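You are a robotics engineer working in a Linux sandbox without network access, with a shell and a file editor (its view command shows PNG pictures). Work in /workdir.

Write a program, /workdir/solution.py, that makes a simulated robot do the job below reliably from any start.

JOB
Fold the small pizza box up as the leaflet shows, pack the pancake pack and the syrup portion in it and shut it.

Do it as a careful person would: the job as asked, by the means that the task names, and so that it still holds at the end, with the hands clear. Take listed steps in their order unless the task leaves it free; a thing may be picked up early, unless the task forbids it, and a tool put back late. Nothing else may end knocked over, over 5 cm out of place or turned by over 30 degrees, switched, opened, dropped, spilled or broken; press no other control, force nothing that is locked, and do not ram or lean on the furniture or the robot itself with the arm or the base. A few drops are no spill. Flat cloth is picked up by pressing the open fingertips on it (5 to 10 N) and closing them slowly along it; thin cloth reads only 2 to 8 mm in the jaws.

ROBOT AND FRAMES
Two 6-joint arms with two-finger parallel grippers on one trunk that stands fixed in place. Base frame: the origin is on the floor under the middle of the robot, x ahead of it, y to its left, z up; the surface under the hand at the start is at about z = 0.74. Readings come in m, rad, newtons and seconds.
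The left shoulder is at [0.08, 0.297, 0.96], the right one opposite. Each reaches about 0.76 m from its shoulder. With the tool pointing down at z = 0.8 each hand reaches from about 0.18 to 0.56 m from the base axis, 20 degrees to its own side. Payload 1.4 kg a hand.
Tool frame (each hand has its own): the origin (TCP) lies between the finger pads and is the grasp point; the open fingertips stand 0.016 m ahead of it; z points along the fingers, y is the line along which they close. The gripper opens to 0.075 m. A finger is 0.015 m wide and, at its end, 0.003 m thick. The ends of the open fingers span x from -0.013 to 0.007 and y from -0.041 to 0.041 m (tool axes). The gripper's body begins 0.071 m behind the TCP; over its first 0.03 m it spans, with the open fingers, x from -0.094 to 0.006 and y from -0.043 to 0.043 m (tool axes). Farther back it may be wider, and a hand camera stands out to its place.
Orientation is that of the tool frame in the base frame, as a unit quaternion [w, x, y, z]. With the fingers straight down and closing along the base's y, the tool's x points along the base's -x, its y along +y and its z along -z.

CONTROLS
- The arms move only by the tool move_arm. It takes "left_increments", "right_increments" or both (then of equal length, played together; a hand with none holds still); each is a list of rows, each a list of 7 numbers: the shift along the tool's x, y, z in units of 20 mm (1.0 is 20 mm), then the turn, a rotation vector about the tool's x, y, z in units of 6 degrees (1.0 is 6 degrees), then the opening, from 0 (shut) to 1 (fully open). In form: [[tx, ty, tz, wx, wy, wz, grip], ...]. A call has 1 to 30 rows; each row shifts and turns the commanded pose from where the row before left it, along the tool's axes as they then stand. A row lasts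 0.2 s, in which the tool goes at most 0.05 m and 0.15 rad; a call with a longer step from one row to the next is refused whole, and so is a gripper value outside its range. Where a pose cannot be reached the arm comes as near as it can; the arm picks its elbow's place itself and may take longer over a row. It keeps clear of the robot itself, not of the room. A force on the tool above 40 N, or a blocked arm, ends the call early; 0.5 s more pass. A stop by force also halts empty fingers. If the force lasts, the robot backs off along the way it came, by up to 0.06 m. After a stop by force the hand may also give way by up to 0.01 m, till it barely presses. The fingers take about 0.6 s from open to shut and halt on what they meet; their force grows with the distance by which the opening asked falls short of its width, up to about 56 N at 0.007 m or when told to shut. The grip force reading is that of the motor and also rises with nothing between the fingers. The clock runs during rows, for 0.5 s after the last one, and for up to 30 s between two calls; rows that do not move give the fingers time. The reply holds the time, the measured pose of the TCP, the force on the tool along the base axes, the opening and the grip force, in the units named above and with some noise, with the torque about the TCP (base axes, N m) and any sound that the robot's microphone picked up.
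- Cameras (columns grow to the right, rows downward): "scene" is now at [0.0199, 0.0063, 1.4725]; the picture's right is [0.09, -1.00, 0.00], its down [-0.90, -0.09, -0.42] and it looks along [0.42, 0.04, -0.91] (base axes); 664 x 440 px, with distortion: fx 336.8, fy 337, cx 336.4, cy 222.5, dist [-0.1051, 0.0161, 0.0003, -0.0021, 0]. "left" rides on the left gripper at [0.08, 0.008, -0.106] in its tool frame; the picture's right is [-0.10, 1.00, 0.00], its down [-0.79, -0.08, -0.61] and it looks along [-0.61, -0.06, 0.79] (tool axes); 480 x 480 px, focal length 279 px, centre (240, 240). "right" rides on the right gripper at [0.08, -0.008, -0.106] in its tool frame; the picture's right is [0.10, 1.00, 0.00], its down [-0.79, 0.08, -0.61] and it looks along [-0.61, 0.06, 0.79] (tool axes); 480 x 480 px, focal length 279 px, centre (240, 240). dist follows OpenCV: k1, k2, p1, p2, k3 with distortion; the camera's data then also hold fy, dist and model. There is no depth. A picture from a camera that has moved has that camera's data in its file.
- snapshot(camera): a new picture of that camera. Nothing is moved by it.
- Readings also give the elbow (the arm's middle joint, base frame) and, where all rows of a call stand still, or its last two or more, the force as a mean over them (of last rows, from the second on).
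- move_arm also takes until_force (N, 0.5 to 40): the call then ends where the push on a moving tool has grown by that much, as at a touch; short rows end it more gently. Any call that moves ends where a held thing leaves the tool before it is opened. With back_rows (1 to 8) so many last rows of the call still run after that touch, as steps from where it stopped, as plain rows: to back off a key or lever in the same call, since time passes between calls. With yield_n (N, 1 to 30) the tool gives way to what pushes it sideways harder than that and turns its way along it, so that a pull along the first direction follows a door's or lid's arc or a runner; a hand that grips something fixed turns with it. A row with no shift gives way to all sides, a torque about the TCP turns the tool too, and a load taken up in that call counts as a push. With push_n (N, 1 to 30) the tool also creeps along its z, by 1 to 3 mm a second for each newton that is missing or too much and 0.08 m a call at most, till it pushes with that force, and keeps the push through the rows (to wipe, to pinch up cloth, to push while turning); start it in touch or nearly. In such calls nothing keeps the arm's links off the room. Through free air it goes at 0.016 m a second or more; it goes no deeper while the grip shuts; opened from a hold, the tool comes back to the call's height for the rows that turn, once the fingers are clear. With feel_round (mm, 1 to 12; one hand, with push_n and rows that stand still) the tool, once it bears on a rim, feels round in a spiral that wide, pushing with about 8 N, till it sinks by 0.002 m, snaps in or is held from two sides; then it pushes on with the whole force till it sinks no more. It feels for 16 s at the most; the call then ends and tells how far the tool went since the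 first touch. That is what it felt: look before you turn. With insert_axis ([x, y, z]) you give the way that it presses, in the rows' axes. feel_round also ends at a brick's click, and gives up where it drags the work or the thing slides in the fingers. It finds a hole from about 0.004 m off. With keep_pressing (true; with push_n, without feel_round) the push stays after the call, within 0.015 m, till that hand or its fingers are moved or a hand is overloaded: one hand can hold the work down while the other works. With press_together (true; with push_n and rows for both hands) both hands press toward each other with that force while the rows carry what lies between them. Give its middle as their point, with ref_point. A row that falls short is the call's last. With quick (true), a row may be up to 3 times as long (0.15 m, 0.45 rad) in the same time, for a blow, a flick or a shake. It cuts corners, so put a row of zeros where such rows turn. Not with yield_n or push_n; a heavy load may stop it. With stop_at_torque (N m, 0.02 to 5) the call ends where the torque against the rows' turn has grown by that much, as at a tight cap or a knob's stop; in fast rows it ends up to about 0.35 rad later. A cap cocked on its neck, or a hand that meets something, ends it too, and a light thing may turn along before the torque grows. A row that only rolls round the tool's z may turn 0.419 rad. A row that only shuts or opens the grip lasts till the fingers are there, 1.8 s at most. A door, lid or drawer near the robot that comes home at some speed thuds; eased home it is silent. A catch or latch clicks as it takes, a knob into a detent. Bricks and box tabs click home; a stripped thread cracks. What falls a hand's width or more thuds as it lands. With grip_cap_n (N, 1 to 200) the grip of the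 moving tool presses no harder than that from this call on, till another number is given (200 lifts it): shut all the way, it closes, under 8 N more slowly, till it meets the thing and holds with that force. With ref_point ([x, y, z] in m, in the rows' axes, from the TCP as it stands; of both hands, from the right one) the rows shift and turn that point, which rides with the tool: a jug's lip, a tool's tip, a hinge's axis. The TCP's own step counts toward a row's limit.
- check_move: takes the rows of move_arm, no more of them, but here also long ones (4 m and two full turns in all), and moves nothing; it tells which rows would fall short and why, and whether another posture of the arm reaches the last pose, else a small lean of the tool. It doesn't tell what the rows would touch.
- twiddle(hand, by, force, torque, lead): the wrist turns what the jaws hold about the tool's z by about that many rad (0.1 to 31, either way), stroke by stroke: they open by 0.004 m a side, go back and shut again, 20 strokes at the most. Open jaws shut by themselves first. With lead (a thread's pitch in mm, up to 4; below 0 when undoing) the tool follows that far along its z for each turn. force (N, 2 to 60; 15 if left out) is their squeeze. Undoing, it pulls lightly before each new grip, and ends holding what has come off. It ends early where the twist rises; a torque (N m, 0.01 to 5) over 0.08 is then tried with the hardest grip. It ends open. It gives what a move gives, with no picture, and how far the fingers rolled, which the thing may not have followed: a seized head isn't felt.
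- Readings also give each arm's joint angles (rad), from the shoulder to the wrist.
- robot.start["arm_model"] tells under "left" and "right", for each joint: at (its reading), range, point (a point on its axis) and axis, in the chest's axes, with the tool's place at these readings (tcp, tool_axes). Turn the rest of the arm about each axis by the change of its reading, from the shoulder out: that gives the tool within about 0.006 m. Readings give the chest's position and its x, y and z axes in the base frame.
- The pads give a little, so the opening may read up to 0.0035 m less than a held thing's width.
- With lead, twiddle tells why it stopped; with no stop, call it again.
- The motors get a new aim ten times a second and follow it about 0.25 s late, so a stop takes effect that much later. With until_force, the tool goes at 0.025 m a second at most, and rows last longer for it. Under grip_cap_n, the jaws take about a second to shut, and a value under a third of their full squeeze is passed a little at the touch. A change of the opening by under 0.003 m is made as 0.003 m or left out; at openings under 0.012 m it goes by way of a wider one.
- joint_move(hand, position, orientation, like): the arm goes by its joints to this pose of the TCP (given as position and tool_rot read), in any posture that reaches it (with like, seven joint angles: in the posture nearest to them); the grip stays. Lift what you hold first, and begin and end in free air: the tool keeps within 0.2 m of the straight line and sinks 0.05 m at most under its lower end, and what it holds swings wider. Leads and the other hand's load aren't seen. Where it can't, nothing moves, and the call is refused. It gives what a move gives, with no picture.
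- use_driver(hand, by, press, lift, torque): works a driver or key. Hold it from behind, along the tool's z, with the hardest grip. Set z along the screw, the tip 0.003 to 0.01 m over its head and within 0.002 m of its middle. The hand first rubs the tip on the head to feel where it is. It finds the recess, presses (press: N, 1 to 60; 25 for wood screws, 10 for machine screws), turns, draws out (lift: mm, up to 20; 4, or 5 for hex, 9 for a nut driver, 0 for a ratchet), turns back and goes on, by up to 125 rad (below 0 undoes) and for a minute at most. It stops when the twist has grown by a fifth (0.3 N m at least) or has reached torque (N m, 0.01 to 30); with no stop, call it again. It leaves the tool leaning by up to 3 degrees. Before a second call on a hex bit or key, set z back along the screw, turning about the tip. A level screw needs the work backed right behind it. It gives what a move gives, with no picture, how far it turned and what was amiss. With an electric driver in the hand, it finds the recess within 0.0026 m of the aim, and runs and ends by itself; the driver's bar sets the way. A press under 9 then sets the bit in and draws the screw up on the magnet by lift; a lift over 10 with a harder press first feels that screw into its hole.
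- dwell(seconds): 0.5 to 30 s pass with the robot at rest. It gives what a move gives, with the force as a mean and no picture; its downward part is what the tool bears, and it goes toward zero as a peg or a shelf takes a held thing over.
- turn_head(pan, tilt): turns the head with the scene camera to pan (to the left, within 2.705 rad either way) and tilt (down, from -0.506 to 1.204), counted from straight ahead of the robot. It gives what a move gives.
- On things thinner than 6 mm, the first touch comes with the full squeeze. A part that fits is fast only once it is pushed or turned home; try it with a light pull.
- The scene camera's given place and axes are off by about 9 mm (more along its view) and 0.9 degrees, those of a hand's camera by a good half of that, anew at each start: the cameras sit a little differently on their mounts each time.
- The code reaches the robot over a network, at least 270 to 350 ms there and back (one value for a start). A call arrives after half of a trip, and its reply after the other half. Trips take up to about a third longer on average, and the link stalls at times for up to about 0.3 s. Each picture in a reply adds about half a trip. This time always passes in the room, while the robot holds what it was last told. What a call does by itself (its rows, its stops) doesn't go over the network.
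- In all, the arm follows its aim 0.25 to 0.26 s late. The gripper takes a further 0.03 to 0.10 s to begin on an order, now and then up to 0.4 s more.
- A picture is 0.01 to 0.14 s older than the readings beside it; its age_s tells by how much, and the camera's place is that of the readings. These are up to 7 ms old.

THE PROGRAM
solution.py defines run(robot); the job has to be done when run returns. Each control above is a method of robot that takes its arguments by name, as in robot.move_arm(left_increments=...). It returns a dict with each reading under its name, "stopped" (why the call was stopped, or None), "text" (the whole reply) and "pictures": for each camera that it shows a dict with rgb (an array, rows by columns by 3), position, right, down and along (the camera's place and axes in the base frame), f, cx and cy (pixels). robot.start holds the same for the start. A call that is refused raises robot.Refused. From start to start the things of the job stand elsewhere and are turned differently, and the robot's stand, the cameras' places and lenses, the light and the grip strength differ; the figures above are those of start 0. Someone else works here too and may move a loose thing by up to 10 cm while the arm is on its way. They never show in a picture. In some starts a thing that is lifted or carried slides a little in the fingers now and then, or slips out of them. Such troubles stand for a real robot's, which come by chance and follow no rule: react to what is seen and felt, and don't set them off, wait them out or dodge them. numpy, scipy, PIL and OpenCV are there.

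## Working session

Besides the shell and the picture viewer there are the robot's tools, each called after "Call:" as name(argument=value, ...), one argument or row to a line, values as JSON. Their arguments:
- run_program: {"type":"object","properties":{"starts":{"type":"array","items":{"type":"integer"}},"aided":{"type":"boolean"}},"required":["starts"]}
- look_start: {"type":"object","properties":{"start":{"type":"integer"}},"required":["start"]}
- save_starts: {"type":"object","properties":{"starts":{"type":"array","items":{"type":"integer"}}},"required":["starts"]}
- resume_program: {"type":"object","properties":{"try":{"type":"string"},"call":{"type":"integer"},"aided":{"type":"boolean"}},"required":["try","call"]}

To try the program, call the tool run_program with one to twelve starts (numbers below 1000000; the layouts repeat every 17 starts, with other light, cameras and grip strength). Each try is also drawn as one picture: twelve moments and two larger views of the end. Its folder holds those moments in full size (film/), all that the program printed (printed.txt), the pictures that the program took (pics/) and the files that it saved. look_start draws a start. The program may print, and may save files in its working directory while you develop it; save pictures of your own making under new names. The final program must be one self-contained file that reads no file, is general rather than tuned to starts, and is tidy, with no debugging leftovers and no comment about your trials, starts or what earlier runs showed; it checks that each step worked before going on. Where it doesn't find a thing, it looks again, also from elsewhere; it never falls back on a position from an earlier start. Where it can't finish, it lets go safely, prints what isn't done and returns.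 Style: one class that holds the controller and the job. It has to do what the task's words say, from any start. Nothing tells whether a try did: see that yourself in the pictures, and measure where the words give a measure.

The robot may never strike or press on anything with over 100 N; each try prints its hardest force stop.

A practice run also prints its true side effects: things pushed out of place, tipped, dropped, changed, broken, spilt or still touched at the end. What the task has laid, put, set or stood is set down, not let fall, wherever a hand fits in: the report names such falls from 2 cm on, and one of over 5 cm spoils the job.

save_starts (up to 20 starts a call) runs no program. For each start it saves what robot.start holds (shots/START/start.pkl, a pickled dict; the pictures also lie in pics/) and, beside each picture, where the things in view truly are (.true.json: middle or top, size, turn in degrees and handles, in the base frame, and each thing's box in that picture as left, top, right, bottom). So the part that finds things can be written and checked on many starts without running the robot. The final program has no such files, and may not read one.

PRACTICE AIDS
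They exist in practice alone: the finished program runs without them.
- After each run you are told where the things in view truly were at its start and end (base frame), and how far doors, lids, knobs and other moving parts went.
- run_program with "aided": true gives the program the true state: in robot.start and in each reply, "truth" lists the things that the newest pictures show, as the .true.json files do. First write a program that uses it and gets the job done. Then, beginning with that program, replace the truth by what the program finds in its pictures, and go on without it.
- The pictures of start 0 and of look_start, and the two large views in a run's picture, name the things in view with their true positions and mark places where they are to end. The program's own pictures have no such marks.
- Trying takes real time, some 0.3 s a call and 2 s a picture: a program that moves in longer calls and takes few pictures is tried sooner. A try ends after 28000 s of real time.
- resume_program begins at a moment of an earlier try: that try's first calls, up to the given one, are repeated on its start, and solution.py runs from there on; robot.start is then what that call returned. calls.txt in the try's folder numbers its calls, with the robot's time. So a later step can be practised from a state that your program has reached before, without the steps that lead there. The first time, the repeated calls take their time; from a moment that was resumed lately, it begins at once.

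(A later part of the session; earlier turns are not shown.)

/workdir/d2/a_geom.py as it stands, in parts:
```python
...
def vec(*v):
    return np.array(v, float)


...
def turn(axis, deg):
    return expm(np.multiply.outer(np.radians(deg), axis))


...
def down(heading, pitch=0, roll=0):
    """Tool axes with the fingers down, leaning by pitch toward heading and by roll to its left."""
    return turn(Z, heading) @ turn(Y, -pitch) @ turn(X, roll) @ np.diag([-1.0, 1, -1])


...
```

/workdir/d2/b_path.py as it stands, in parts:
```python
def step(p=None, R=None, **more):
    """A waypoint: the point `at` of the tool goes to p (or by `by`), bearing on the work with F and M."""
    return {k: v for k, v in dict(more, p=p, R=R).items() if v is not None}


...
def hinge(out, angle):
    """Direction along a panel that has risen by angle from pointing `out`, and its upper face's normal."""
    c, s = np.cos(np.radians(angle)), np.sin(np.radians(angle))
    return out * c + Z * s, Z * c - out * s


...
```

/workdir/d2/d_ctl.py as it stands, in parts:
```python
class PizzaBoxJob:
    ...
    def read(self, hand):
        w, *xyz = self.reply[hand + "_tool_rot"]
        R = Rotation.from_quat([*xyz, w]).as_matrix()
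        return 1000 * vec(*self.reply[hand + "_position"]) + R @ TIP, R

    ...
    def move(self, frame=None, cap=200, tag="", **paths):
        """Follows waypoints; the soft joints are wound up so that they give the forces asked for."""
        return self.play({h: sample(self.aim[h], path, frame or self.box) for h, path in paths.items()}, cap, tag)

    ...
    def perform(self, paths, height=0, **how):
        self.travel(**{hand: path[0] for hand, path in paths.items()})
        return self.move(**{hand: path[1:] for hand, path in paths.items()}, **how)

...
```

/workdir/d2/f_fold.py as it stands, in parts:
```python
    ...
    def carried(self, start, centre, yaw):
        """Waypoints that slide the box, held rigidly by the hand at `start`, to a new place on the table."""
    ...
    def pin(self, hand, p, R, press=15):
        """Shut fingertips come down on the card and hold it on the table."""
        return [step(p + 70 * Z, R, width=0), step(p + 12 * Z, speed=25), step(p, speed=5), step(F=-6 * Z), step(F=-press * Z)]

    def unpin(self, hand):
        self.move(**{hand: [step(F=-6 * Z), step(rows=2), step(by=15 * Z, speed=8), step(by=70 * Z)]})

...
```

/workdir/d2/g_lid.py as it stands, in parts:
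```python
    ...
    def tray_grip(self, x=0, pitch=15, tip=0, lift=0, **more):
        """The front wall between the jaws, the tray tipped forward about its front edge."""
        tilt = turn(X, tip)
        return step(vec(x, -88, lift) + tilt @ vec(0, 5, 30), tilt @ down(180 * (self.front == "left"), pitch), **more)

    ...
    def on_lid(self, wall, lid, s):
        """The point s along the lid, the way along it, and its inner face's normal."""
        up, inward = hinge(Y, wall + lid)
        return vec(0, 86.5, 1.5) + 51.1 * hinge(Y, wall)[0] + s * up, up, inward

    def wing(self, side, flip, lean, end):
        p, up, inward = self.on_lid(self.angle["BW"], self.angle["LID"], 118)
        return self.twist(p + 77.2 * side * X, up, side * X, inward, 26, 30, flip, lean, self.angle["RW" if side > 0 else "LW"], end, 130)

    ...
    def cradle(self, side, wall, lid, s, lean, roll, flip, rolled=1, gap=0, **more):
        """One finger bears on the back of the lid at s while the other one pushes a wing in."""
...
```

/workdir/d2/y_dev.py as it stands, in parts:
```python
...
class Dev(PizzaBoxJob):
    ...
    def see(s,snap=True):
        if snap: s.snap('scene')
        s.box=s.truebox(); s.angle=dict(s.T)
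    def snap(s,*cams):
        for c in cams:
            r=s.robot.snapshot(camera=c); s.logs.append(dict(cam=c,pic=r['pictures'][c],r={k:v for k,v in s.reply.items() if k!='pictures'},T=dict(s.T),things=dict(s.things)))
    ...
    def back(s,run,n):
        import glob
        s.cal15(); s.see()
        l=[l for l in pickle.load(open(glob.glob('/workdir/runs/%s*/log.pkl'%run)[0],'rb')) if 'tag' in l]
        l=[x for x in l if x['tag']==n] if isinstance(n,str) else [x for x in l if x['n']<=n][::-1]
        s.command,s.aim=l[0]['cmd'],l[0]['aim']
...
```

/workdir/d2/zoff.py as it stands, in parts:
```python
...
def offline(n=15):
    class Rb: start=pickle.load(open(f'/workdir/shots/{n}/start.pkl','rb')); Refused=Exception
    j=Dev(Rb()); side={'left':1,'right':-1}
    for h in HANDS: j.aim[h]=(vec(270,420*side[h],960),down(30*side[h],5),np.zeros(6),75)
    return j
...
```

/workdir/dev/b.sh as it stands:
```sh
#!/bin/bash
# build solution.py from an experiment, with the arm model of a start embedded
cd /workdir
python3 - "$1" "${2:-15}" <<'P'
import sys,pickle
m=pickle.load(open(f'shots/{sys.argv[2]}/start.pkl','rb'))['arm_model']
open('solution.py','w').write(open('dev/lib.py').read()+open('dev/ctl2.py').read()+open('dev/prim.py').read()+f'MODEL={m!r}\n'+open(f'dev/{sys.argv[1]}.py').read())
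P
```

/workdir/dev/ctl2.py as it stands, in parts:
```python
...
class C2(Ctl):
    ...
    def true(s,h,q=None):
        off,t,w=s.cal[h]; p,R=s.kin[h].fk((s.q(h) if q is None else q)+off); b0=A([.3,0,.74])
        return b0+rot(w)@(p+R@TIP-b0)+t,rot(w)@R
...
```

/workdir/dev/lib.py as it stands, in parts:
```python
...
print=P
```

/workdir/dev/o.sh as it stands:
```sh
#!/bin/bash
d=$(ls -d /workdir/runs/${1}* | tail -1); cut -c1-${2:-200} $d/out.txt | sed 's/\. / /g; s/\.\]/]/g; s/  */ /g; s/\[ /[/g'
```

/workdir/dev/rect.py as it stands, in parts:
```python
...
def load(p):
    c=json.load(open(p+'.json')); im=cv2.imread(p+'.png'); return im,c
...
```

```bash
cd /workdir; for f in e1 e8 e9 e10 e11 e13 e14 e16; do echo "--- $f"; cat d2/$f.py; done; cat d2/b.sh d2/o.sh d2/q.sh d2/m.py d2/zoff.py
```

```text
--- e1
def experiment(j):
    j.cal15(); j.see()
    j.carry((400,70),148); j.park('left'); j.see(); out(j.state())
    for sg,name in ((1,'RS'),(-1,'LS')):
        h='right'; u=X*sg
        def whole(y,lean):
            o=vec(sg*81.5,y,0); R0=down(-90,lean)
            return {h:sum(j.prise(h,o,u,51,R0,10,56),[])+j.clamp(o,u,51,R0,22,20)[0]+j.swing(o,u,31,R0,70,152)}
        y,lean=j.choose(whole,(0,40,-40),(20,28,12)); o=vec(sg*81.5,y,0); R0=down(-90,lean)
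        for k in range(4):
            a=max(0,j.angle[name])
            if a>19: break
            plant,roll,leave=j.prise(h,o,u,51,R0,a,min(62,2*a+36))
            j.perform({h:plant},height=40 if k else 100); j.move(cap=14,tag='roll',**{h:roll}); j.move(tag='free',**{h:leave}); j.see(False)
        path,r=j.clamp(o,u,51,R0,j.angle[name],20)
        j.perform({h:path},height=40,tag='clamp')
        top=150 if sg>0 else 130
        j.move(tag='turn',**{h:j.swing(o,u,r,R0,70,top)})
        if sg<0:
            for k in range(3): j.reply=j.robot.dwell(seconds=10); j.show({h:0},'dwell',0)
        j.move(tag='back',**{h:j.swing(o,u,r,R0,top,100,0)})
        j.move(tag='open',**{h:[step(width=50,rows=3),step(by=60*Z)]})
        for k in range(2): j.reply=j.robot.dwell(seconds=15); j.show({h:0},'dwell',0)
        j.see()
--- e8
def experiment(j):
    j.cal15(); j.unsure={'left','right'}; j.see(); h='right'
    j.unpin('right'); j.perform({'left':j.holding('left',vec(0,-170,3),15,0,12)},tag='hold'); j.see()
    for side in (1,1,-1,-1):
        j.see(False); name='RB' if side>0 else 'LB'; hand='right'
        if j.angle[name]>66: continue
        up, inward = hinge(side * X, min(84, j.angle[name[0] + "S"] + 3))
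        foot = vec(81.5 * side, 83.2, 1.5) + 24 * up
        parts = lambda top, lean, flip: j.twist(foot, up, Y, inward, 38, 25, flip, lean, j.angle[name], top, 60)
        take, fold, leave = parts(*j.choose(lambda *o: {hand: sum(parts(*o), [])}, (135, 125, 105, 85, 65), (0, 15, -15), (1, -1), enough=12))
        j.perform({hand: take + fold}, height=80, tag="twist"); j.move(tag="leave", **{hand: leave})
    j.unpin('left'); j.park('right'); j.see(); out(j.state())
    h='left'; o=vec(0,-141,0); u=-Y; R0=down(180,15)
    for k in range(4):
        a=max(0,j.angle['IW']+j.angle['WT'])
        if a>17: break
        plant,roll,leave=j.prise(h,o,u,52,R0,a,min(62,2*a+40))
        j.perform({h:plant},height=40 if k else 100); j.move(cap=14,tag='roll',**{h:roll}); j.move(tag='free',**{h:leave}); j.see(False)
    path,r=j.clamp(o,u,52,R0,a,30)
    up=j.raise_front(R0,r-3.4,60,25)
    j.perform({'right':j.holding('right',vec(0,72,3),25,0,18)},tag='hold'); j.see(False)
    j.perform({h:path},height=40,tag='clamp')
    j.move(tag='up',**{h:up[:7]}); j.move(tag='up',**{h:up[7:]}); j.snap('scene')
    j.move(tag='back',**{h:[step(j.chain(60,30,r-3.4),R0,rows=6),step(width=50,rows=3),step(by=45*Z)]}); j.see(False)
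    j.unpin('right'); j.see(); out(j.state())
--- e9
def experiment(j):
    j.cal15(); j.unsure={'left','right'}; j.see()
    j.perform({'right':j.gripping(-1,50,25,j.angle['LS'],90)},tag='hold'); j.see(False)
    push,brace,over,rounding,pinch=j.roll_front(1,-90,j.angle['FW'],j.angle['IW']+j.angle['WT'],88)
    j.perform({'left':push},tag='push')
    j.move(tag='brace',left=brace)
    for s in over: j.move(tag='over',left=[s])
    j.snap('right')
    for s in rounding: j.move(tag='round',left=[s])
    for s in pinch: j.move(tag='pinch',cap=25,left=[s])
    j.snap('right')
    j.move(tag='open',right=[step(rows=2),step(width=30,rows=3),step(by=60*Z)])
    j.move(tag='off',left=[step(width=40,rows=4)])
    j.move(tag='off',left=[step(by=70*Z)])
    j.snap('left','right'); j.see(); out(j.state())
--- e10
def experiment(j):
    j.cal15(); j.unsure={'left','right'}; j.see(); j.snap('left')
    j.perform({'left':j.pin('left',vec(0,-81,56),down(-90,0),10)},tag='top')
    for f in (16,22,28,34): j.move(tag='top',left=[step(F=-f*Z,rows=3),step(F=-f*Z,rows=2)])
    j.unpin('left'); j.see(); out(j.state())
    j.travel(left=step(vec(20,-10,60),down(-90,-10),width=75)); j.snap('left')
    j.travel(left=step(vec(20,-60,70),down(-150,10),width=75)); j.snap('left')
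--- e11
def carry(j,c,yaw):
    j.move(tag='carry',cap=20,left=j.carried(j.tray_grip(),c,yaw)); j.see(False)
def grip(j):
    j.perform({'left':[j.tray_grip(lift=50,width=40),j.tray_grip(speed=15),step(width=0,rows=6)]},cap=20,tag='grip'); j.see(False)
def experiment(j):
    j.back('050','carry')
    j.move(left=[step(width=40,rows=3),step(by=60*Z)]); j.park('left')
    h='right'; o=vec(0,300.7,0); R0=down(180,20)
    for k in range(5):
        a=max(0,j.angle['FL'])
        if a>19: break
        plant,shut,roll,leave=j.prise(o,Y,42.3,R0,a,min(62,2*a+40))
        j.perform({h:plant},height=40 if k else 100)
        for n in range(4):
            w=j.width(h); j.move(cap=14,tag='nip',**{h:shut})
            if w-j.width(h)<1: break
        j.move(cap=14,tag='roll',**{h:roll}); j.move(tag='free',**{h:leave}); j.see(False)
    j.perform({'right':j.holding('right',vec(0,260,3),15)},tag='hold'); j.see(False)
    j.perform({'left':j.tuck(15)},tag='tuck'); j.unpin('right'); j.see()
    path,r=j.clamp(o,Y,42.3,R0,a,32)
    j.perform({h:path},height=40,tag='clamp')
    j.move(tag='lift',right=j.lift_lid(R0,r,(0,0,58),(30,0,30)))
    j.move(tag='lift',right=j.lift_lid(R0,r,(30,0,30),(62,0,0))); j.see()
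    j.move(left=[step(rows=3),step(vec(0,78,60),speed=10),step(vec(0,50,110))])
    grip(j)
    j.move(tag='raise',right=j.lift_lid(R0,r,(62,0,0),(92,0,-10))+j.lift_lid(R0,r,(92,0,-10),(92,15,-10))); j.see()
    j.move(tag='leave',right=j.lift_lid(R0,r,(92,15,-10),(50,5,5))+[step(width=40,rows=3),step(by=45*hinge(Y,60)[0])]); j.see(False)
    j.park('right',height=260)
    carry(j,(410,80),145)
    for side in (1,-1):
        take,fold,leave=j.wing(side,*j.choose(lambda *o:{'right':sum(j.wing(side,*o),[])},(1,-1),(20,12),(138,120)))
        j.perform({'right':take},height=230,tag='take'); j.move(tag='fold',right=fold); j.move(tag='leave',right=leave); j.see()
    j.park('right',height=260)
    carry(j,(420,90),188)
    take,fold,leave=j.flap(*j.choose(lambda *o:{'right':sum(j.flap(*o),[])},(15,25,35),(125,115)))
    j.perform({'right':take},height=230,tag='take'); j.move(tag='fold',right=fold); j.move(tag='leave',right=leave); j.see()
    j.park('right',height=260); j.see(); out(j.state())
--- e13
def carry(j,c,yaw):
    j.move(tag='carry',cap=20,left=j.carried(j.tray_grip(),c,yaw)); j.see(False)
def grip(j):
    j.perform({'left':[j.tray_grip(lift=50,width=40),j.tray_grip(speed=15),step(width=0,rows=6)]},cap=20,tag='grip'); j.see(False)
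def experiment(j):
    j.back('055','hold'); h='right'; o=vec(0,300.7,0); R0=down(180,20); a=21
    j.perform({'left':j.tuck(22)},tag='tuck'); j.unpin('right'); j.see()
    path,r=j.clamp(o,Y,42.3,R0,a,32)
    j.perform({h:path},height=40,tag='clamp')
    j.move(tag='lift',right=j.lift_lid(R0,r,(0,0,58),(30,10,15))+j.lift_lid(R0,r,(30,10,15),(50,10,-5)))
    j.move(tag='lift',right=j.lift_lid(R0,r,(50,10,-5),(62,10,-10)))
    j.move(tag='lift',right=j.lift_lid(R0,r,(62,10,-10),(70,10,-12))); j.see()
    j.move(tag='lower',right=j.lift_lid(R0,r,(70,10,-12),(34,4,12)))
    j.move(tag='off',left=[step(rows=3),step(vec(0,80,25),speed=8),step(vec(0,76,70),speed=10),step(vec(0,40,110))]); j.see(False)
    grip(j)
    j.move(tag='raise',right=j.lift_lid(R0,r,(34,4,12),(60,10,-5)))
    j.move(tag='raise',right=j.lift_lid(R0,r,(60,10,-5),(92,14,-12))); j.see()
    j.move(tag='leave',right=j.lift_lid(R0,r,(92,14,-12),(48,5,5))+[step(width=40,rows=3),step(by=45*hinge(Y,60)[0])]); j.see(False)
    j.park('right',height=260)
    carry(j,(410,80),145)
    for side in (1,-1):
        take,fold,leave=j.wing(side,*j.choose(lambda *o:{'right':sum(j.wing(side,*o),[])},(1,-1),(20,12),(138,120)))
        j.perform({'right':take},height=230,tag='take'); j.move(tag='fold',right=fold); j.move(tag='leave',right=leave); j.see()
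    j.park('right',height=260)
    carry(j,(420,90),188)
    take,fold,leave=j.flap(*j.choose(lambda *o:{'right':sum(j.flap(*o),[])},(15,25,35),(125,115)))
    j.perform({'right':take},height=230,tag='take'); j.move(tag='fold',right=fold); j.move(tag='leave',right=leave); j.see()
    j.park('right',height=260); j.see(); out(j.state())
--- e14
def carry(j,c,yaw):
    j.move(tag='carry',cap=20,left=j.carried(j.tray_grip(),c,yaw)); j.see(False)
def push(j,P,stops):
    first=j.shove(P,j.angle['BW'],j.angle['LID'],145,18)
    j.perform({'right':[dict(first,p=first['p']+vec(0,30,-22)),dict(first,speed=10)]},tag='touch')
    for a in stops:
        j.move(tag='shove',right=[j.shove(P,*a,speed=15,F=1.5*hinge(Y,a[0]+a[1])[1])]); j.see()
def experiment(j):
    j.back('064',10); P=20
    push(j,P,((55,14,130,30),(75,18,105,42),(88,24,85,50),(90,32,75,55)))
    j.move(tag='ease',right=[j.shove(P,*a,speed=20) for a in ((75,18,105,42),(50,14,130,30),(28,8,145,18))]); j.park('right'); j.see(); out(j.state())
    carry(j,(415,110),152); j.see()
    for side in (1,-1):
        take,fold,leave=j.wing(side,*j.choose(lambda *o:{'right':sum(j.wing(side,*o),[])},(1,-1),(20,10,0),(138,120),enough=22))
        j.perform({'right':take}); j.move(tag='fold',right=fold); j.move(right=leave); j.see()
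    j.park('right')
    carry(j,(420,60),190); j.see()
    take,fold,leave=j.flap(*j.choose(lambda *o:{'right':sum(j.flap(*o),[])},(35,45),(115,105),(j.angle['BW']+j.angle['LID'],)))
    j.perform({'right':take}); j.move(tag='fold',right=fold); j.move(tag='leave',right=leave); j.see()
    j.park('right'); j.see(); out(j.state())
    push(j,P,((55,18,130,30),(75,20,105,42),(85,24,75,42)))
    j.move(left=[step(width=40,rows=3),step(by=40*Z),step(by=vec(0,-60,20))])
    j.perform({'left':j.pin('left',vec(0,-84,56),turn(X,35)@down(180,10),12)[1:]},tag='hold'); j.see(False)
    for lid in (25,32,38,44,52,60):
        j.move(tag='V%d'%lid,right=[j.shove(P,90,lid,50,speed=8,F=2.5*hinge(Y,90+lid)[1]-1*Y),step(F=2.5*hinge(Y,90+lid)[1]-1*Y,rows=1)]); j.see()
--- e16
def push(j,P,stops):
    first=j.shove(P,j.angle['BW'],j.angle['LID'],145,18)
    j.perform({'right':[dict(first,p=first['p']+vec(0,30,-22)),dict(first,speed=10)]},tag='touch')
    for a in stops:
        j.move(tag='shove',right=[j.shove(P,*a,speed=15,F=1.5*hinge(Y,a[0]+a[1])[1])]); j.see()
def experiment(j):
    j.back('066',36); P=20
    j.move(left=[step(width=40,rows=3),step(by=60*Z)])
    j.perform({'left':j.pin('left',vec(0,-84,56),turn(X,35)@down(180,10),14)},tag='hold'); j.see(False)
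    push(j,P,((55,18,130,30),(75,20,105,42),(85,24,75,42)))
    for lid in (25,32,38,44,52,60):
        j.move(tag='V%d'%lid,right=[j.shove(P,90,lid,50,speed=8,F=2.5*hinge(Y,90+lid)[1]-1*Y),step(F=2.5*hinge(Y,90+lid)[1]-1*Y,rows=1)]); j.see()
#!/bin/bash
cd /workdir; cat d2/[a-y]_*.py d2/$1.py > solution.py; python3 -c "import ast;ast.parse(open('solution.py').read())"
#!/bin/bash
d=$(ls -d /workdir/runs/* | tail -1); [ -n "$1" ] && d=$(ls -d /workdir/runs/${1}* | tail -1); echo $d; cut -c1-${2:-220} $d/out.txt
#!/bin/bash
/workdir/d2/o.sh $1 $2 | grep -v "tight {'arms'" | sed -E 's/ (WT9.|WT8[5-9]|IW9.|IW8[5-9]|FW9.|FW89|RF90|LF90|RF89|LF89|RS89|LS89|RS90|LS90)//g'
import sys,glob,cv2,numpy as np
# montage of a run's pictures: m.py run [pattern] [cols] [height]
d=sorted(glob.glob(f'/workdir/runs/{sys.argv[1]}*'))[-1]; pats=(sys.argv[2] if len(sys.argv)>2 else '').split(',')
fs=[f for f in sorted(glob.glob(d+'/pics/*.png')) if any(p in f.split('/')[-1] for p in pats)]; cols=int(sys.argv[3]) if len(sys.argv)>3 else 4; H=int(sys.argv[4]) if len(sys.argv)>4 else 360
ims=[]
for f in fs:
    im=cv2.imread(f)
    if im.shape[1]>500: im=im[20:400,140:520]
    im=cv2.resize(im,(H,H),interpolation=cv2.INTER_CUBIC if H>im.shape[0] else cv2.INTER_AREA); cv2.putText(im,f.split('/')[-1][:-4],(4,14),0,.5,(0,255,255),1); ims.append(im)
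ims+=[0*ims[0]]*(-len(ims)%cols)
cv2.imwrite('/workdir/tmp/a.png',np.vstack([np.hstack(ims[i:i+cols]) for i in range(0,len(ims),cols)]))
# offline job object
import glob,pickle
src=''.join(open(f).read() for f in sorted(glob.glob('/workdir/d2/[a-y]_*.py')))
exec(compile(src,'src','exec'),globals())
def out(*a): pass
def offline(n=15):
    class Rb: start=pickle.load(open(f'/workdir/shots/{n}/start.pkl','rb')); Refused=Exception
    j=Dev(Rb()); side={'left':1,'right':-1}
    for h in HANDS: j.aim[h]=(vec(270,420*side[h],960),down(30*side[h],5),np.zeros(6),75)
    return j
def parts(j,paths):
    rows={}
    for hand,path in paths.items():
        first=sample(j.aim[hand],[dict(path[0],rows=1)],j.box); rows[hand]=first+sample(first[0],path[1:],j.box)
    m=j.margin(rows,True); k=min(m,key=m.get); return int(m[k]),k
```

```bash
cd /workdir; cat dev/vis.py; cat dev/cal2.py; python3 -c "
import json
t=json.load(open('shots/15/pics/000_scene.true.json'))
for x in (t if isinstance(t,list) else t.get('things',t)):
    if 'pizza box ' not in x['name']: print(x)
"
```

```text
# ---- model of the blank, mm, box frame
def _mir(p): return [(-x,y) for x,y in p][::-1]
def _sym(p): return p+_mir(p)
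_ear=[(84.5,83.2),(130.5,83.2),(130.5,123),(120,142),(84.5,142)]
_fear=[(x,-y) for x,y in _ear][::-1]
_side=[(81.5,-83.2),(132.5,-83.2),(132.5,83.2),(81.5,83.2)]
_wing=[(77.2,144),(88,147.5),(98,155),(109,170),(119.5,192),(119.5,277),(77.2,293)]
PANELS={ # name: parent, hinge point, hinge axis, outline (counter-clockwise)
 'B':(None,None,None,_sym([(81.5,-86.5),(81.5,86.5)])),
 'RS':('B',(81.5,0),(0,-1),_side),'LS':('B',(-81.5,0),(0,1),_mir(_side)),
 'RF':('RS',(0,-83.2),(-1,0),_fear),'LF':('LS',(0,-83.2),(-1,0),_mir(_fear)),
 'RB':('RS',(0,83.2),(1,0),_ear),'LB':('LS',(0,83.2),(1,0),_mir(_ear)),
 'FW':('B',(0,-86.5),(-1,0),_sym([(82.5,-137.5),(82.5,-86.5)])),
 'WT':('FW',(0,-137.5),(-1,0),_sym([(78.5,-144.4),(78.5,-137.5)])),
 'IW':('WT',(0,-144.4),(-1,0),_sym([(27,-193),(28,-196),(60,-196),(61.5,-193),(75.5,-193),(78.5,-144.4)])),
 'BW':('B',(0,86.5),(1,0),_sym([(81.5,86.5),(81.5,137.6)])),
 'LID':('BW',(0,137.6),(1,0),_sym([(77.2,137.6),(77.2,300.7)])),
 'RW':('LID',(77.2,0),(0,-1),_wing),'LW':('LID',(-77.2,0),(0,1),_mir(_wing)),
 'FL':('LID',(0,300.7),(1,0),_sym([(71,300.7),(60,343)]))}
def panel_frames(angles):
    F={}
    for n,(par,pt,ax,_) in PANELS.items():
        if par is None: F[n]=(np.eye(3),np.zeros(3)); continue
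        Q=rot(A([*ax,0.])*np.radians(angles.get(n,0))); p=A([*pt,1.5]); R,t=F[par]
        F[n]=(R@Q,t+R@(p-Q@p))
    return F
def flat_outline(step=5):
    im=np.zeros((600*2,300*2),np.uint8)
    for n,v in PANELS.items(): cv2.fillPoly(im,[np.round((A(v[3])+[150,220])*2*16).astype(np.int32)],1,shift=4)
    P=[];N=[]
    for n,v in PANELS.items():
        o=A(v[3],float)
        for a,b in zip(o,np.roll(o,-1,0)):
            L=np.linalg.norm(b-a); k=int(L//step)
            for i in range(k):
                p=a+(b-a)*(i+.5)/k; nn=A([b[1]-a[1],a[0]-b[0]])/L
                if all(im[int(q[1]*2+440),int(q[0]*2+300)]==0 for q in (p+nn*2,p+nn*5)): P.append(p);N.append(nn)
    return A(P),A(N)
FLAT=flat_outline()
def chroma(rgb):
    f=cv2.GaussianBlur(rgb.astype(np.float32),(0,0),0.7)
    return (f[...,0]-f[...,2])/(f.sum(2)+30), f.mean(2)
def proj(cam,X):
    z=np.maximum(X[...,2],1e-3); x=X[...,0]/z; y=X[...,1]/z
    if 'dist' in cam:
        k1,k2,p1,p2,k3=cam['dist']; r=np.minimum(x*x+y*y,2.5); d=1+r*(k1+r*(k2+r*k3))
        x,y=x*d+2*p1*x*y+p2*(r+2*x*x),y*d+p1*(r+2*y*y)+2*p2*x*y
    return np.stack([cam['f']*x+cam['cx']-.5,cam.get('fy',cam['f'])*y+cam['cy']-.5],-1)
def campose(cam):
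    u,_,v=np.linalg.svd(A([cam['right'],cam['down'],cam['along']]).T); return A(cam['position']),u@v
def samp(im,uv): return cv2.remap(im,uv[...,0].astype(np.float32),uv[...,1].astype(np.float32),cv2.INTER_LINEAR,borderMode=cv2.BORDER_CONSTANT,borderValue=np.nan)
def fit_flat(cam,p,R,sig=(15,0.06),spans=(40,25,15,8,4,3,3)):
    "camera pose (p mm,R) in the box frame"
    ch,lum=chroma(cam['rgb']); card=ch>0.12; ref=np.median(lum[card]) if card.any() else 100
    dark=cv2.dilate((lum<0.45*ref).astype(np.uint8),np.ones((5,5))); dark=cv2.dilate(cv2.erode((lum<0.45*ref).astype(np.uint8),np.ones((7,7))),np.ones((13,13)))
    ch=np.where(dark>0,np.nan,ch).astype(np.float32)
    P2,N2=FLAT; p0,R0=p.copy(),R.copy()
    for span in spans:
        facing=((p[:2]-P2)*N2).sum(1)>0
        X=np.c_[P2,np.where(facing,0.5,3)]; T=np.c_[-N2[:,1],N2[:,0],0*N2[:,0]]
        C=(X-p)@R; uv=proj(cam,C); t=proj(cam,(X+T-p)@R)-uv; t/=np.linalg.norm(t,axis=1)[:,None]+1e-9; n=np.c_[t[:,1],-t[:,0]]
        n*=np.sign(((proj(cam,(X+np.c_[N2,0*N2[:,0]]-p)@R)-uv)*n).sum(1))[:,None]
        s=np.arange(-span-2,span+2.01,0.5); pr=samp(ch,uv[:,None]+n[:,None]*s[None,:,None])
        g=np.nan_to_num(pr[:,:-4]-pr[:,4:]); ss=s[2:-2]; i=g.argmax(1); gm=g.max(1); ok=(gm>0.04)&(C[:,2]>30)
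        w=np.maximum(g-0.5*gm[:,None],0)*(np.abs(ss-ss[i][:,None])<2.1); d=(w*ss).sum(1)/(w.sum(1)+1e-9)
        tg=uv+n*d[:,None]
        if ok.sum()<10: return p,R,0,9
        X,n,tg=X[ok],n[ok],tg[ok]
        for it in range(4):
            f=lambda p,R:((proj(cam,(X-p)@R)-tg)*n).sum(1)
            e=f(p,R); J=np.stack([(f(p+dp,R)-e) for dp in np.eye(3)*.1]+[(f(p,rot(dr)@R)-e) for dr in np.eye(3)*1e-4],1)/A([.1]*3+[1e-4]*3)
            w=1/(1+(e/max(0.6,span/5))**2)/max(0.7,span/5)**2; W=1/A([sig[0]]*3+[sig[1]]*3)**2
            H=J.T@(J*w[:,None])+np.diag(W)
            dx=-np.linalg.solve(H,J.T@(w*e)+W*np.r_[p-p0,log(R@R0.T)]); p=p+dx[:3]; R=rot(dx[3:])@R
    return p,R,int((np.abs(e)<1.5).sum()),float(np.median(np.abs(e)))
def draw(cam,p,R,angles={},col=(0,255,0),im=None,S=2):
    if im is None: im=cv2.resize(cam['rgb'][...,::-1],None,fx=S,fy=S,interpolation=cv2.INTER_CUBIC)
    for n,(Q,t) in panel_frames(angles).items():
        o=A(PANELS[n][3],float); o=np.concatenate([np.linspace(a,b,6) for a,b in zip(o,np.roll(o,-1,0))]); C=(np.c_[o,np.full(len(o),3)]@Q.T+t-p)@R
        uv=(proj(cam,C)+.5)*S-.5
        for i in range(len(o)-1):
            if min(C[i,2],C[i+1,2])>20: cv2.line(im,tuple(np.round(uv[i]*8).astype(int)),tuple(np.round(uv[i+1]*8).astype(int)),col,1,cv2.LINE_AA,3)
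    return im
exec(open('/workdir/dev/lib.py').read().replace('print=P',''));exec(open('/workdir/dev/vis.py').read())
import glob,sys
from scipy.optimize import least_squares
L=pickle.load(open(glob.glob('runs/008*/log.pkl')[0],'rb')); D=pickle.load(open('tmp/cal.pkl','rb'))
for h in ('left','right'):
    k=Kin(L['model'][h]); S=[]
    for (hh,r,cmd,p,R,cp,cR,n,e) in D:
        if hh!=h: continue
        tp,tR=A(r[h+'_position']),q2R(r[h+'_tool_rot'])
        q=A(r[h+'_joint angles'])[[0,1,3,4,5,6]]; q,_=k.ik(tp,tR,q); qc,_=k.ik(*cmd[h],q)
        S.append((q,(q-qc)*A([80,80,80,10,10,10]),p,R,tR.T@(cp-tp),tR.T@cR,np.linalg.norm(r[h+'_ft_force'])>4.5 or r[h+'_position'][2]<0.762))
    mp=np.mean([s[4] for s in S],0); mR=Rot.from_matrix([s[5] for s in S]).mean().as_matrix()
    print(h,'mount',mp,np.std([s[4] for s in S],0)); print(mR)
    def res(x,S,mode):
        o=[]
        for q,tau,p,R,_,_,ct in S:
            qq=q+x[:6]
            if 'sag' in mode:
                p_,R_,Pj,X=k.fk(q,True)
                pts=[(Pj[1]+Pj[2])/2,(Pj[2]+Pj[3])/2,Pj[4],(Pj[5]*2+p_)/3]; ms=[1.4,1.0,0.5,1.0]
                g=A([sum(m*np.cross(pt-Pj[j],[0,0,-9.81])@X[j] for m,pt,jj in zip(ms,pts,[1,2,3,5]) if jj>=j) for j in range(6)])
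                qq=qq+x[18:24]*g*0.1
            if 'ext' in mode: qq=qq+x[24:30]*tau*0.1
            if 'gain' in mode: qq=qq+x[30:36]*(q-S[0][0])
            a,Q=k.fk(qq); cp=a+Q@(mp+x[6:9]); cR=Q@rot(x[9:12])@mR
            b0=A([0.3,0,0.74]); cp=b0+rot(x[15:18])@(cp-b0)+x[12:15]; cR=rot(x[15:18])@cR
            t=mR.T@(A([0,0,.016])-mp)
            o+=list((cp+cR@t-p-R@t)*1000)+list(np.degrees(log(cR@R.T))*3)
        return np.r_[o,x/A([.05]*6+[.006]*3+[.01]*3+[.0007]*3+[.0005,.0005,.004]+[.3]*12+[0.03]*6)*0.5]
    for mode,SS in [('',[s for s in S if not s[6]]),('sag',[s for s in S if not s[6]]),('sag gain',[s for s in S if not s[6]]),('sag ext',S)]:
        f=least_squares(res,np.zeros(36),args=(SS,mode),x_scale=0.01); e=f.fun[:-36].reshape(-1,6)
        print(mode,len(SS),'rms mm',e[:,:3].std(0).round(2),'deg',(e[:,3:].std(0)/3).round(2),'max',np.abs(e[:,:3]).max().round(1)); x=f.x
        print('  off',np.degrees(x[:6]).round(1),'cam',(x[6:9]*1000).round(1),np.degrees(x[9:12]).round(1),'base',(x[12:15]*1000).round(1),np.degrees(x[15:18]).round(1),'sag',x[18:24].round(3),'ext',x[24:30].round(3),x[30:].round(3))
{'name': 'small pizza box', 'centre': [0.366, 0.077, 0.741], 'size': [0.163, 0.173, 0.003], 'yaw': -177.0, 'tilt': 0, 'foot_top_z': [0.74, 0.743], 'box': [294, 188, 369, 252]}
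{'name': 'pancake pack', 'centre': [0.451, 0.386, 0.751], 'size': [0.115, 0.052, 0.022], 'yaw': 76.0, 'tilt': 0, 'foot_top_z': [0.74, 0.762], 'box': [202, 161, 248, 192]}
{'name': 'syrup portion', 'centre': [0.339, -0.407, 0.749], 'size': [0.048, 0.048, 0.018], 'yaw': 131.0, 'tilt': 0, 'foot_top_z': [0.74, 0.758], 'box': [516, 241, 536, 260]}
```

View /workdir/start0/pics/000_scene.png

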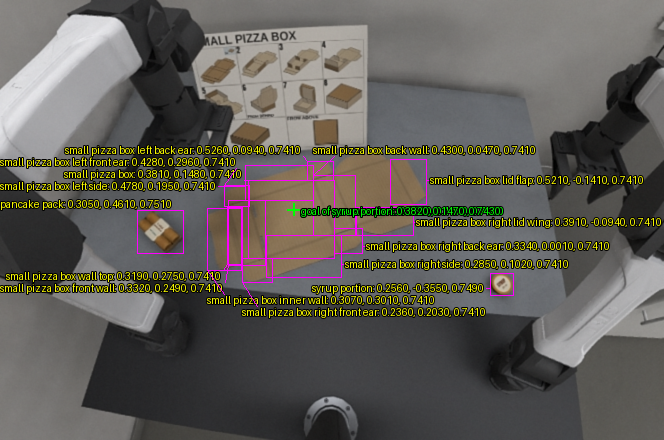

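```bash
cd /workdir; cat tmp/f4.py; echo ------; cat tmp/f5.py; d2/q.sh 068 200 | tail -20
```

```text
exec(open('/workdir/d2/zoff.py').read()); j=offline()
k=lambda a:'%d%s'%(a[0],'A' if a[1]=='arms' else a[1][1][0])
def best(f,*opts):
    b=max(((parts(j,{'right':f(*o)}),o) for o in itertools.product(*opts)),key=lambda t:t[0][0]); return k(b[0])+str(b[1]).replace(' ','')
for BW,LID in ((33,8),(33,17)):
 j.angle=dict(BW=BW,LID=LID,RW=0,LW=0,FL=0)
 for c in ((410,70),(410,130),(450,130),(360,130)):
  r=[]
  for yaw in (135,150,162):
    j.box=(vec(*c,TABLE),turn(Z,yaw))
    g=j.tray_grip(); j.aim['left']=sample(j.aim['left'],[dict(g,rows=1)],j.box)[0]
    r+=[yaw]+[best(lambda f,l:sum(j.wing(side,f,l,135),[]),(1,-1),(0,10,20,30)) for side in (1,-1)]
  print(BW+LID,c,*r)
------
exec(open('/workdir/d2/zoff.py').read()); j=offline(); import time
k=lambda a:'%d%s'%(a[0],'A' if a[1]=='arms' else a[1][1][0])
for side in (1,-1):
    s=j.cradle(side,90,35,130,20,30,1); print(s['p'],s['p']+s['R']@(-2*s['at']),s['R'][:,2]*100,np.linalg.det(s['R']))
def best(f,*opts):
    b=max(((parts(j,f(*o)),o) for o in itertools.product(*opts)),key=lambda t:t[0][0]); return k(b[0])+str(b[1]).replace(' ',''),b[1]
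for c in ((415,110),(400,60),(430,50),(370,80)):
 for yaw in (135,145,155):
  j.box=(vec(*c,TABLE),turn(Z,yaw)); hold=lambda p:[step(vec(0,-84,55),turn(X,35)@down(180,p))]*2
  r2,(ln,ro,fl)=best(lambda ln,ro,fl:{'right':[j.cradle(-1,90,l,125,ln-d,ro,fl) for l,d in ((32,0),(60,20))]},(10,25,40),(24,32),(1,-1))
  l2,o=best(lambda a,b,f:{'left':[j.cradle(1,90,l,125,a-d,b,f) for l,d in ((32,0),(60,20))],'right':[j.cradle(-1,90,l,125,ln-d,ro,fl) for l,d in ((32,0),(60,20))]},(35,50,65),(35,50,62),(1,-1))
  s1,_=best(lambda p,r:{'left':hold(p),'right':[j.cradle(-1,*a,ro,fl,r,30) for a in ((29,10,148,70),(75,18,140,40),(90,32,125,ln))]},(10,25),(-0.6,0,0.5))
  s3,_=best(lambda p,x:{'left':[j.cradle(1,90,60,125,o[0]-20,*o[1:])]*2,'right':[dict(s,p=s['p']+x*X) for s in [j.shove(p,90,60,50)]*2]},(0,-15,15),(0,-40))
  s4,_=best(lambda p,q:{'left':[j.lip(66,60,p),j.lip(78,108,p)],'right':[j.shove(q,90,l,50) for l in (66,78)]},(10,25),(0,15))
  print(c,yaw,'s1',s1,'R',r2,'L',l2,'s3',s3,'s4',s4)
/workdir/runs/068_start15
hold[4] l[2 -88 52] e[2 -4 -4] F[0 -1 -12] | box[423 61] y-170 RB83 LB83 BW29 LID10 RW72 LW73 
touch[6] r[1 247 111] e[1 2 -4] F[1 -1 2] | box[422 61] y-170 RB83 LB83 BW29 LID10 RW72 LW73 FL60 
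shove[7] r[3 152 167] e[3 -5 1] F[0 0 1] | box[422 61] y-170 RB87 LB83 BW59 LID13 RW72 LW73 FL60 
shove[9] r[2 88 155] e[2 -5 -1] F[0 -1 -1] | box[422 61] y-170 RB89 LB83 BW78 LID17 RW72 LW73 FL59 
shove[11] r[2 67 126] e[2 -3 2] F[2 0 0] | box[422 61] y-170 RB89 LB90 BW88 LID18 RW72 LW73 FL59 
V25[13] r[0 75 71] e[0 -3 2] F[1 -2 0] w63/0 | box[422 61] y-170 RB89 LB90 BW90 LID23 RW72 LW73 FL59 
V32[15] r[1 73 69] e[1 -2 1] F[0 -2 -2] w63/0 | box[422 61] y-170 RB89 LB90 BW90 LID30 RW72 LW73 FL59 
V38[17] r[1 71 67] e[1 -3 0] F[1 -2 -1] w63/0 | box[422 61] y-170 RB89 LB90 BW90 LID36 RW72 LW73 FL59 
V44[19] r[1 69 66] e[1 -2 1] F[0 -2 -2] w63/1 | box[422 61] y-170 RB89 LB90 BW90 LID40 RW72 LW73 FL59 
V52[21] r[1 71 68] e[1 2 6] F[-1 -6 -3] w60/0 | box[422 61] y-170 RB89 LB90 BW90 LID40 RW72 LW73 FL59 
V60[23] r[-4 71 71] e[-4 4 11] F[-1 -8 -5] w60/0 | box[425 64] y-168 RF91 RB89 LB90 BW91 LID40 RW71 LW73 FL59 
```

```bash
cd /workdir; cat > d2/e17.py <<'E'
def carry(j,c,yaw):
    j.move(tag='carry',cap=20,left=j.carried(j.tray_grip(),c,yaw)); j.see(False)
def experiment(j):
    j.back('066',36)
    carry(j,(415,55),155); j.see()
    j.move(left=[step(width=40,rows=3),step(by=60*Z)])
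    j.perform({'left':j.pin('left',vec(0,-84,56),turn(X,35)@down(180,10),14)},tag='hold'); j.see(False)
    far=lambda *a,**k:j.cradle(-1,*a,24,-1,**k)
    first=far(j.angle['BW'],j.angle['LID'],148,70,rolled=.5,gap=30)
    j.perform({'right':[dict(first,p=first['p']+vec(0,30,-22)),dict(first,speed=10)]},tag='touch'); j.see()
    for a in ((55,14,144,55),(75,18,140,40),(90,24,130,22),(90,32,125,10)):
        j.move(tag='shove',right=[far(*a,rolled=.5,gap=30,speed=15,F=1.*hinge(Y,a[0]+a[1])[1])]); j.see()
    j.unpin('left')
    near=lambda *a,**k:j.cradle(1,*a,50,1,**k)
    first=near(90,32,125,55,gap=30)
    j.perform({'left':[dict(first,p=first['p']-30*hinge(Y,122)[1]),dict(first,speed=10)]},tag='near'); j.see(); j.snap('left','right')
    F=lambda l:1.*hinge(Y,90+l)[1]
    j.move(tag='close',right=[far(90,32,125,10,F=F(32),rows=5)],left=[near(90,32,125,55,F=F(32),rows=5)]); j.see()
    for l in (38,44,50,60):
        d=(l-32)*20/28
        j.move(tag='L%d'%l,right=[far(90,l,125,10-d,F=F(l),speed=10)],left=[near(90,l,125,55-d,F=F(l),speed=10)]); j.see()
    j.snap('left','right')
E
d2/b.sh e17
```

```text
(no output)
```

Call:
resume_program(
  try="066_start15",
  call=288,
  aided=true,
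)

```text
start 15: the program ran to its end; ended at 858 s after 23 calls; force stops 0; side effects: pancake box flap is still touched; picture: runs/069_start15/film.png
truly, at the start (base frame, m): small pizza box middle [0.366, 0.077, 0.741], turned -177.0 degrees; pancake pack middle [0.451, 0.386, 0.751], turned 76.0 degrees; small pizza box inside top [0.366, 0.075, 0.743], turned -177.0 degrees; syrup portion middle [0.339, -0.407, 0.749], turned 131.0 degrees; small pizza box lid flap middle [0.384, -0.244, 0.741], turned to 0.0 degrees (shut 90.0, open 0.0); small pizza box right lid wing middle [0.282, -0.151, 0.741], turned to 0.0 degrees (shut 90.0, open 0.0); small pizza box inner wall middle [0.356, 0.246, 0.741], turned to -0.0 degrees (shut 90.0, open 0.0); small pizza box wall top middle [0.358, 0.218, 0.741], turned to -0.0 degrees (shut 90.0, open 0.0); small pizza box lid middle [0.378, -0.142, 0.741], turned to 0.0 degrees (shut 90.0, open 0.0); small pizza box right front ear middle [0.252, 0.183, 0.741], turned to -0.0 degrees (shut 90.0, open 0.0); small pizza box front wall middle [0.359, 0.189, 0.741], turned to -0.0 degrees (shut 90.0, open 0.0); small pizza box left lid wing middle [0.475, -0.14, 0.741], turned to 0.0 degrees (shut 90.0, open 0.0)
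truly, at the end (base frame, m): small pizza box middle [0.485, 0.221, 0.741], turned 160.0 degrees; pancake pack middle [0.451, 0.388, 0.751], turned 76.0 degrees; small pizza box inside top [0.484, 0.22, 0.743], turned 160.0 degrees; syrup portion middle [0.339, -0.407, 0.749], turned 131.0 degrees; small pizza box right lid wing middle [0.361, 0.12, 0.866], turned to 72.1 degrees (shut 90.0, open 0.0); small pizza box lid flap middle [0.427, 0.057, 0.946], turned to 60.2 degrees (shut 90.0, open 0.0); small pizza box lid middle [0.434, 0.077, 0.855], turned to 14.4 degrees (shut 90.0, open 0.0); small pizza box left lid wing middle [0.517, 0.065, 0.866], turned to 73.0 degrees (shut 90.0, open 0.0); small pizza box right back ear middle [0.406, 0.159, 0.767], turned to 86.5 degrees (shut 90.0, open 0.0); small pizza box back wall middle [0.451, 0.124, 0.761], turned to 51.0 degrees (shut 90.0, open 0.0); small pizza box right side middle [0.408, 0.249, 0.767], turned to 89.1 degrees (shut 90.0, open 0.0); small pizza box wall top middle [0.513, 0.3, 0.793], turned to 88.1 degrees (shut 90.0, open 0.0); small pizza box inner wall middle [0.512, 0.296, 0.768], turned to 91.1 degrees (shut 90.0, open 0.0); leaflet middle [0.764, 0.061, 0.873], turned -78.0 degrees
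truly, parts that move: small pizza box lid flap turns from 90 (shut) to 0 (open) degrees: 0 at the start, 0 to 60.2 on the way, 60.2 at the end; small pizza box right lid wing turns from 90 (shut) to 0 (open) degrees: 0 at the start, 0 to 72.1 on the way, 72.1 at the end; small pizza box inner wall turns from 90 (shut) to 0 (open) degrees: -0 at the start, -0 to 91.3 on the way, 91.1 at the end; small pizza box wall top turns from 90 (shut) to 0 (open) degrees: -0 at the start, -0 to 89.2 on the way, 88.1 at the end; small pizza box lid turns from 90 (shut) to 0 (open) degrees: 0 at the start, 0 to 29.2 on the way, 14.4 at the end; small pizza box right front ear turns from 90 (shut) to 0 (open) degrees: -0 at the start, -0 to 89.6 on the way, 89.6 at the end; small pizza box front wall turns from 90 (shut) to 0 (open) degrees: -0 at the start, -0 to 89.5 on the way, 89.4 at the end; small pizza box left lid wing turns from 90 (shut) to 0 (open) degrees: 0 at the start, 0 to 73 on the way, 73 at the end
```

```bash
cd /workdir; d2/q.sh | tail -30; python3 d2/m.py 069 left,right,scene 6 300
```

```text
/workdir/runs/069_start15
carry[2] l[-38 -65 30] e[0 -2 0] F[2 -2 0] w9/24 | box[414 55] y156 RB84 LB84 BW30 LID9 RW72 LW73 FL60 
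hold[6] l[2 -86 52] e[2 -2 -4] F[2 0 -12] | box[414 55] y156 RB84 LB84 BW30 LID9 RW72 LW73 FL60 
touch[8] r[-47 243 124] e[1 0 1] F[1 0 1] w75/0 | box[414 55] y156 RB84 LB84 BW30 LID10 RW72 LW73 FL60 
shove[10] r[-47 160 185] e[1 -4 6] F[-2 -1 1] w75/0 | box[414 55] y156 RB87 LB87 BW30 LID13 RW72 LW73 FL59 
shove[12] r[-47 87 194] e[0 -2 3] F[-2 -1 1] w75/0 | box[414 55] y156 RB87 LB88 BW76 LID17 RW72 LW73 FL59 
shove[14] r[-48 29 172] e[0 -2 2] F[-1 -2 0] w75/0 | box[414 55] y156 RB87 LB90 BW90 LID22 RW72 LW73 FL59 
shove[16] r[-50 15 162] e[-2 -2 6] F[1 0 -2] w75/0 | box[414 55] y156 RB87 LB90 BW90 LID29 RW72 LW73 FL59 
near[20] l[67 8 155] e[-4 6 8] F[0 -1 -1] w67/0 | box[485 221] y160 RB87 LB86 BW51 LID14 RW72 LW73 FL60 
  tight {'r reach': -258}
UNFINISHED there is no room for the next move
```

View /workdir/tmp/a.png

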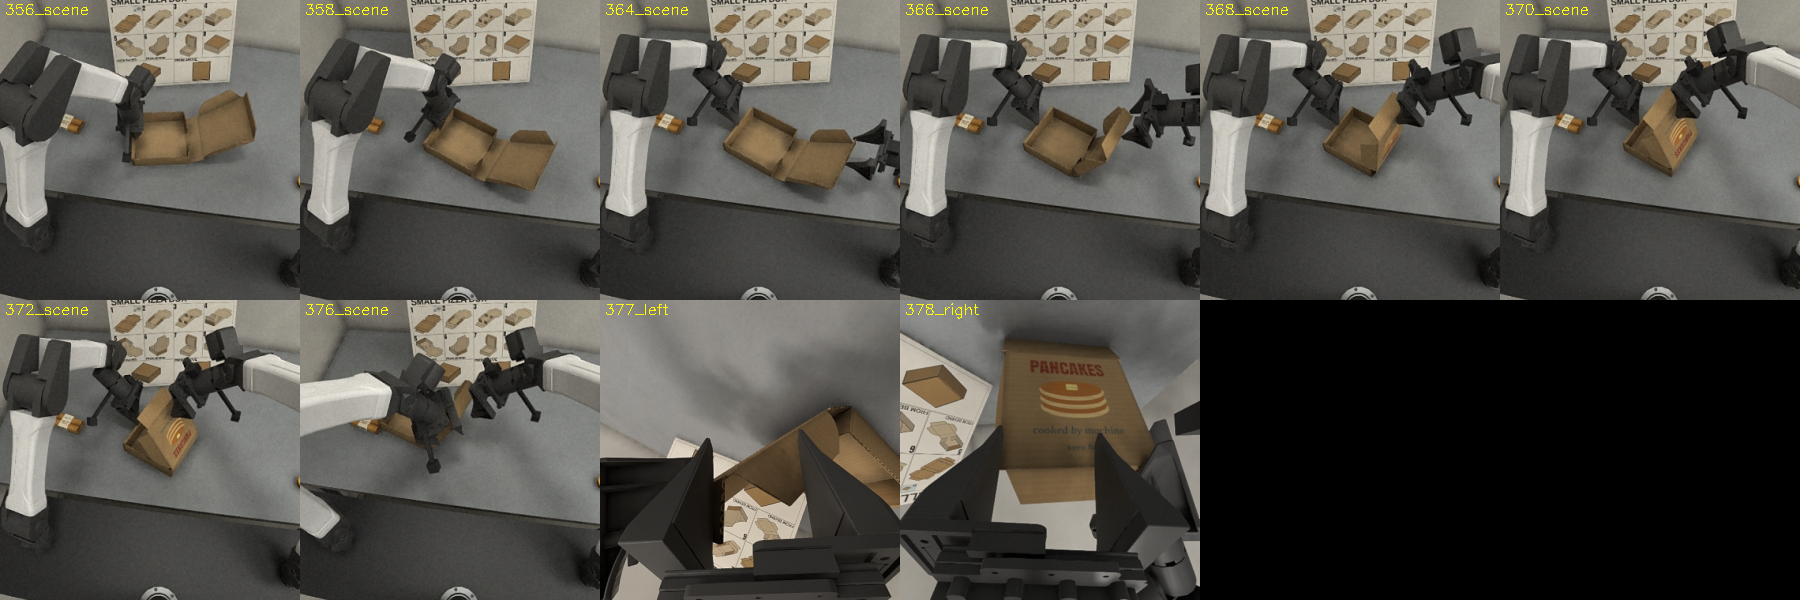

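```bash
cd /workdir; cat >> d2/g_lid.py <<'E'

    def ridge(self, wall, lid, s, lean, roll, width, x=-38, flap=60, **more):
        """One finger bears on the back of the lid at s, or past its end on the flap; the other hangs beside the far wing."""
        p, _, inward = self.on_lid(wall, lid, min(s, 163.1))
        along, behind = hinge(Y, wall + lid + flap)
        p = p - 3 * inward if s < 163.1 else p + (s - 163.1) * along - 2 * behind
        R = turn(X, lean) @ turn(Y, -self.near * roll) @ down(90 + 90 * self.near - 90 * self.flip)
        inner = np.sign(R[:, 1] @ X) * self.near * Y / 2
        return step(p + self.near * x * X, R, width=width, at=inner * width, **more)

    flip = 1
E
cat > tmp/f6.py <<'E'
exec(open('/workdir/d2/zoff.py').read()); j=offline(); import time
k=lambda a:'%d%s'%(a[0],'A' if a[1]=='arms' else a[1][1][0])
for j.flip in (1,-1):
  s=j.ridge(90,34,178,-10,40,58); print(s['p'],s['p']+s['R']@(-2*s['at']),s['R'][:,2]*100,s['R'][:,0]*100)
s=j.cradle(-1,90,32,125,10,24,-1);print(s['R'][:,2]*100,s['R'][:,0]*100)
E
python3 tmp/f6.py
```

```text
[-38. -20. 189.] [-82. -26. 152.] [ 64. -13. -75.] [ -0. -98.  17.]
[-38. -20. 189.] [-82. -26. 152.] [ 64. -13. -75.] [  0.  98. -17.]
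[ 40. -67. -62.] [ -7.  66. -75.]
```

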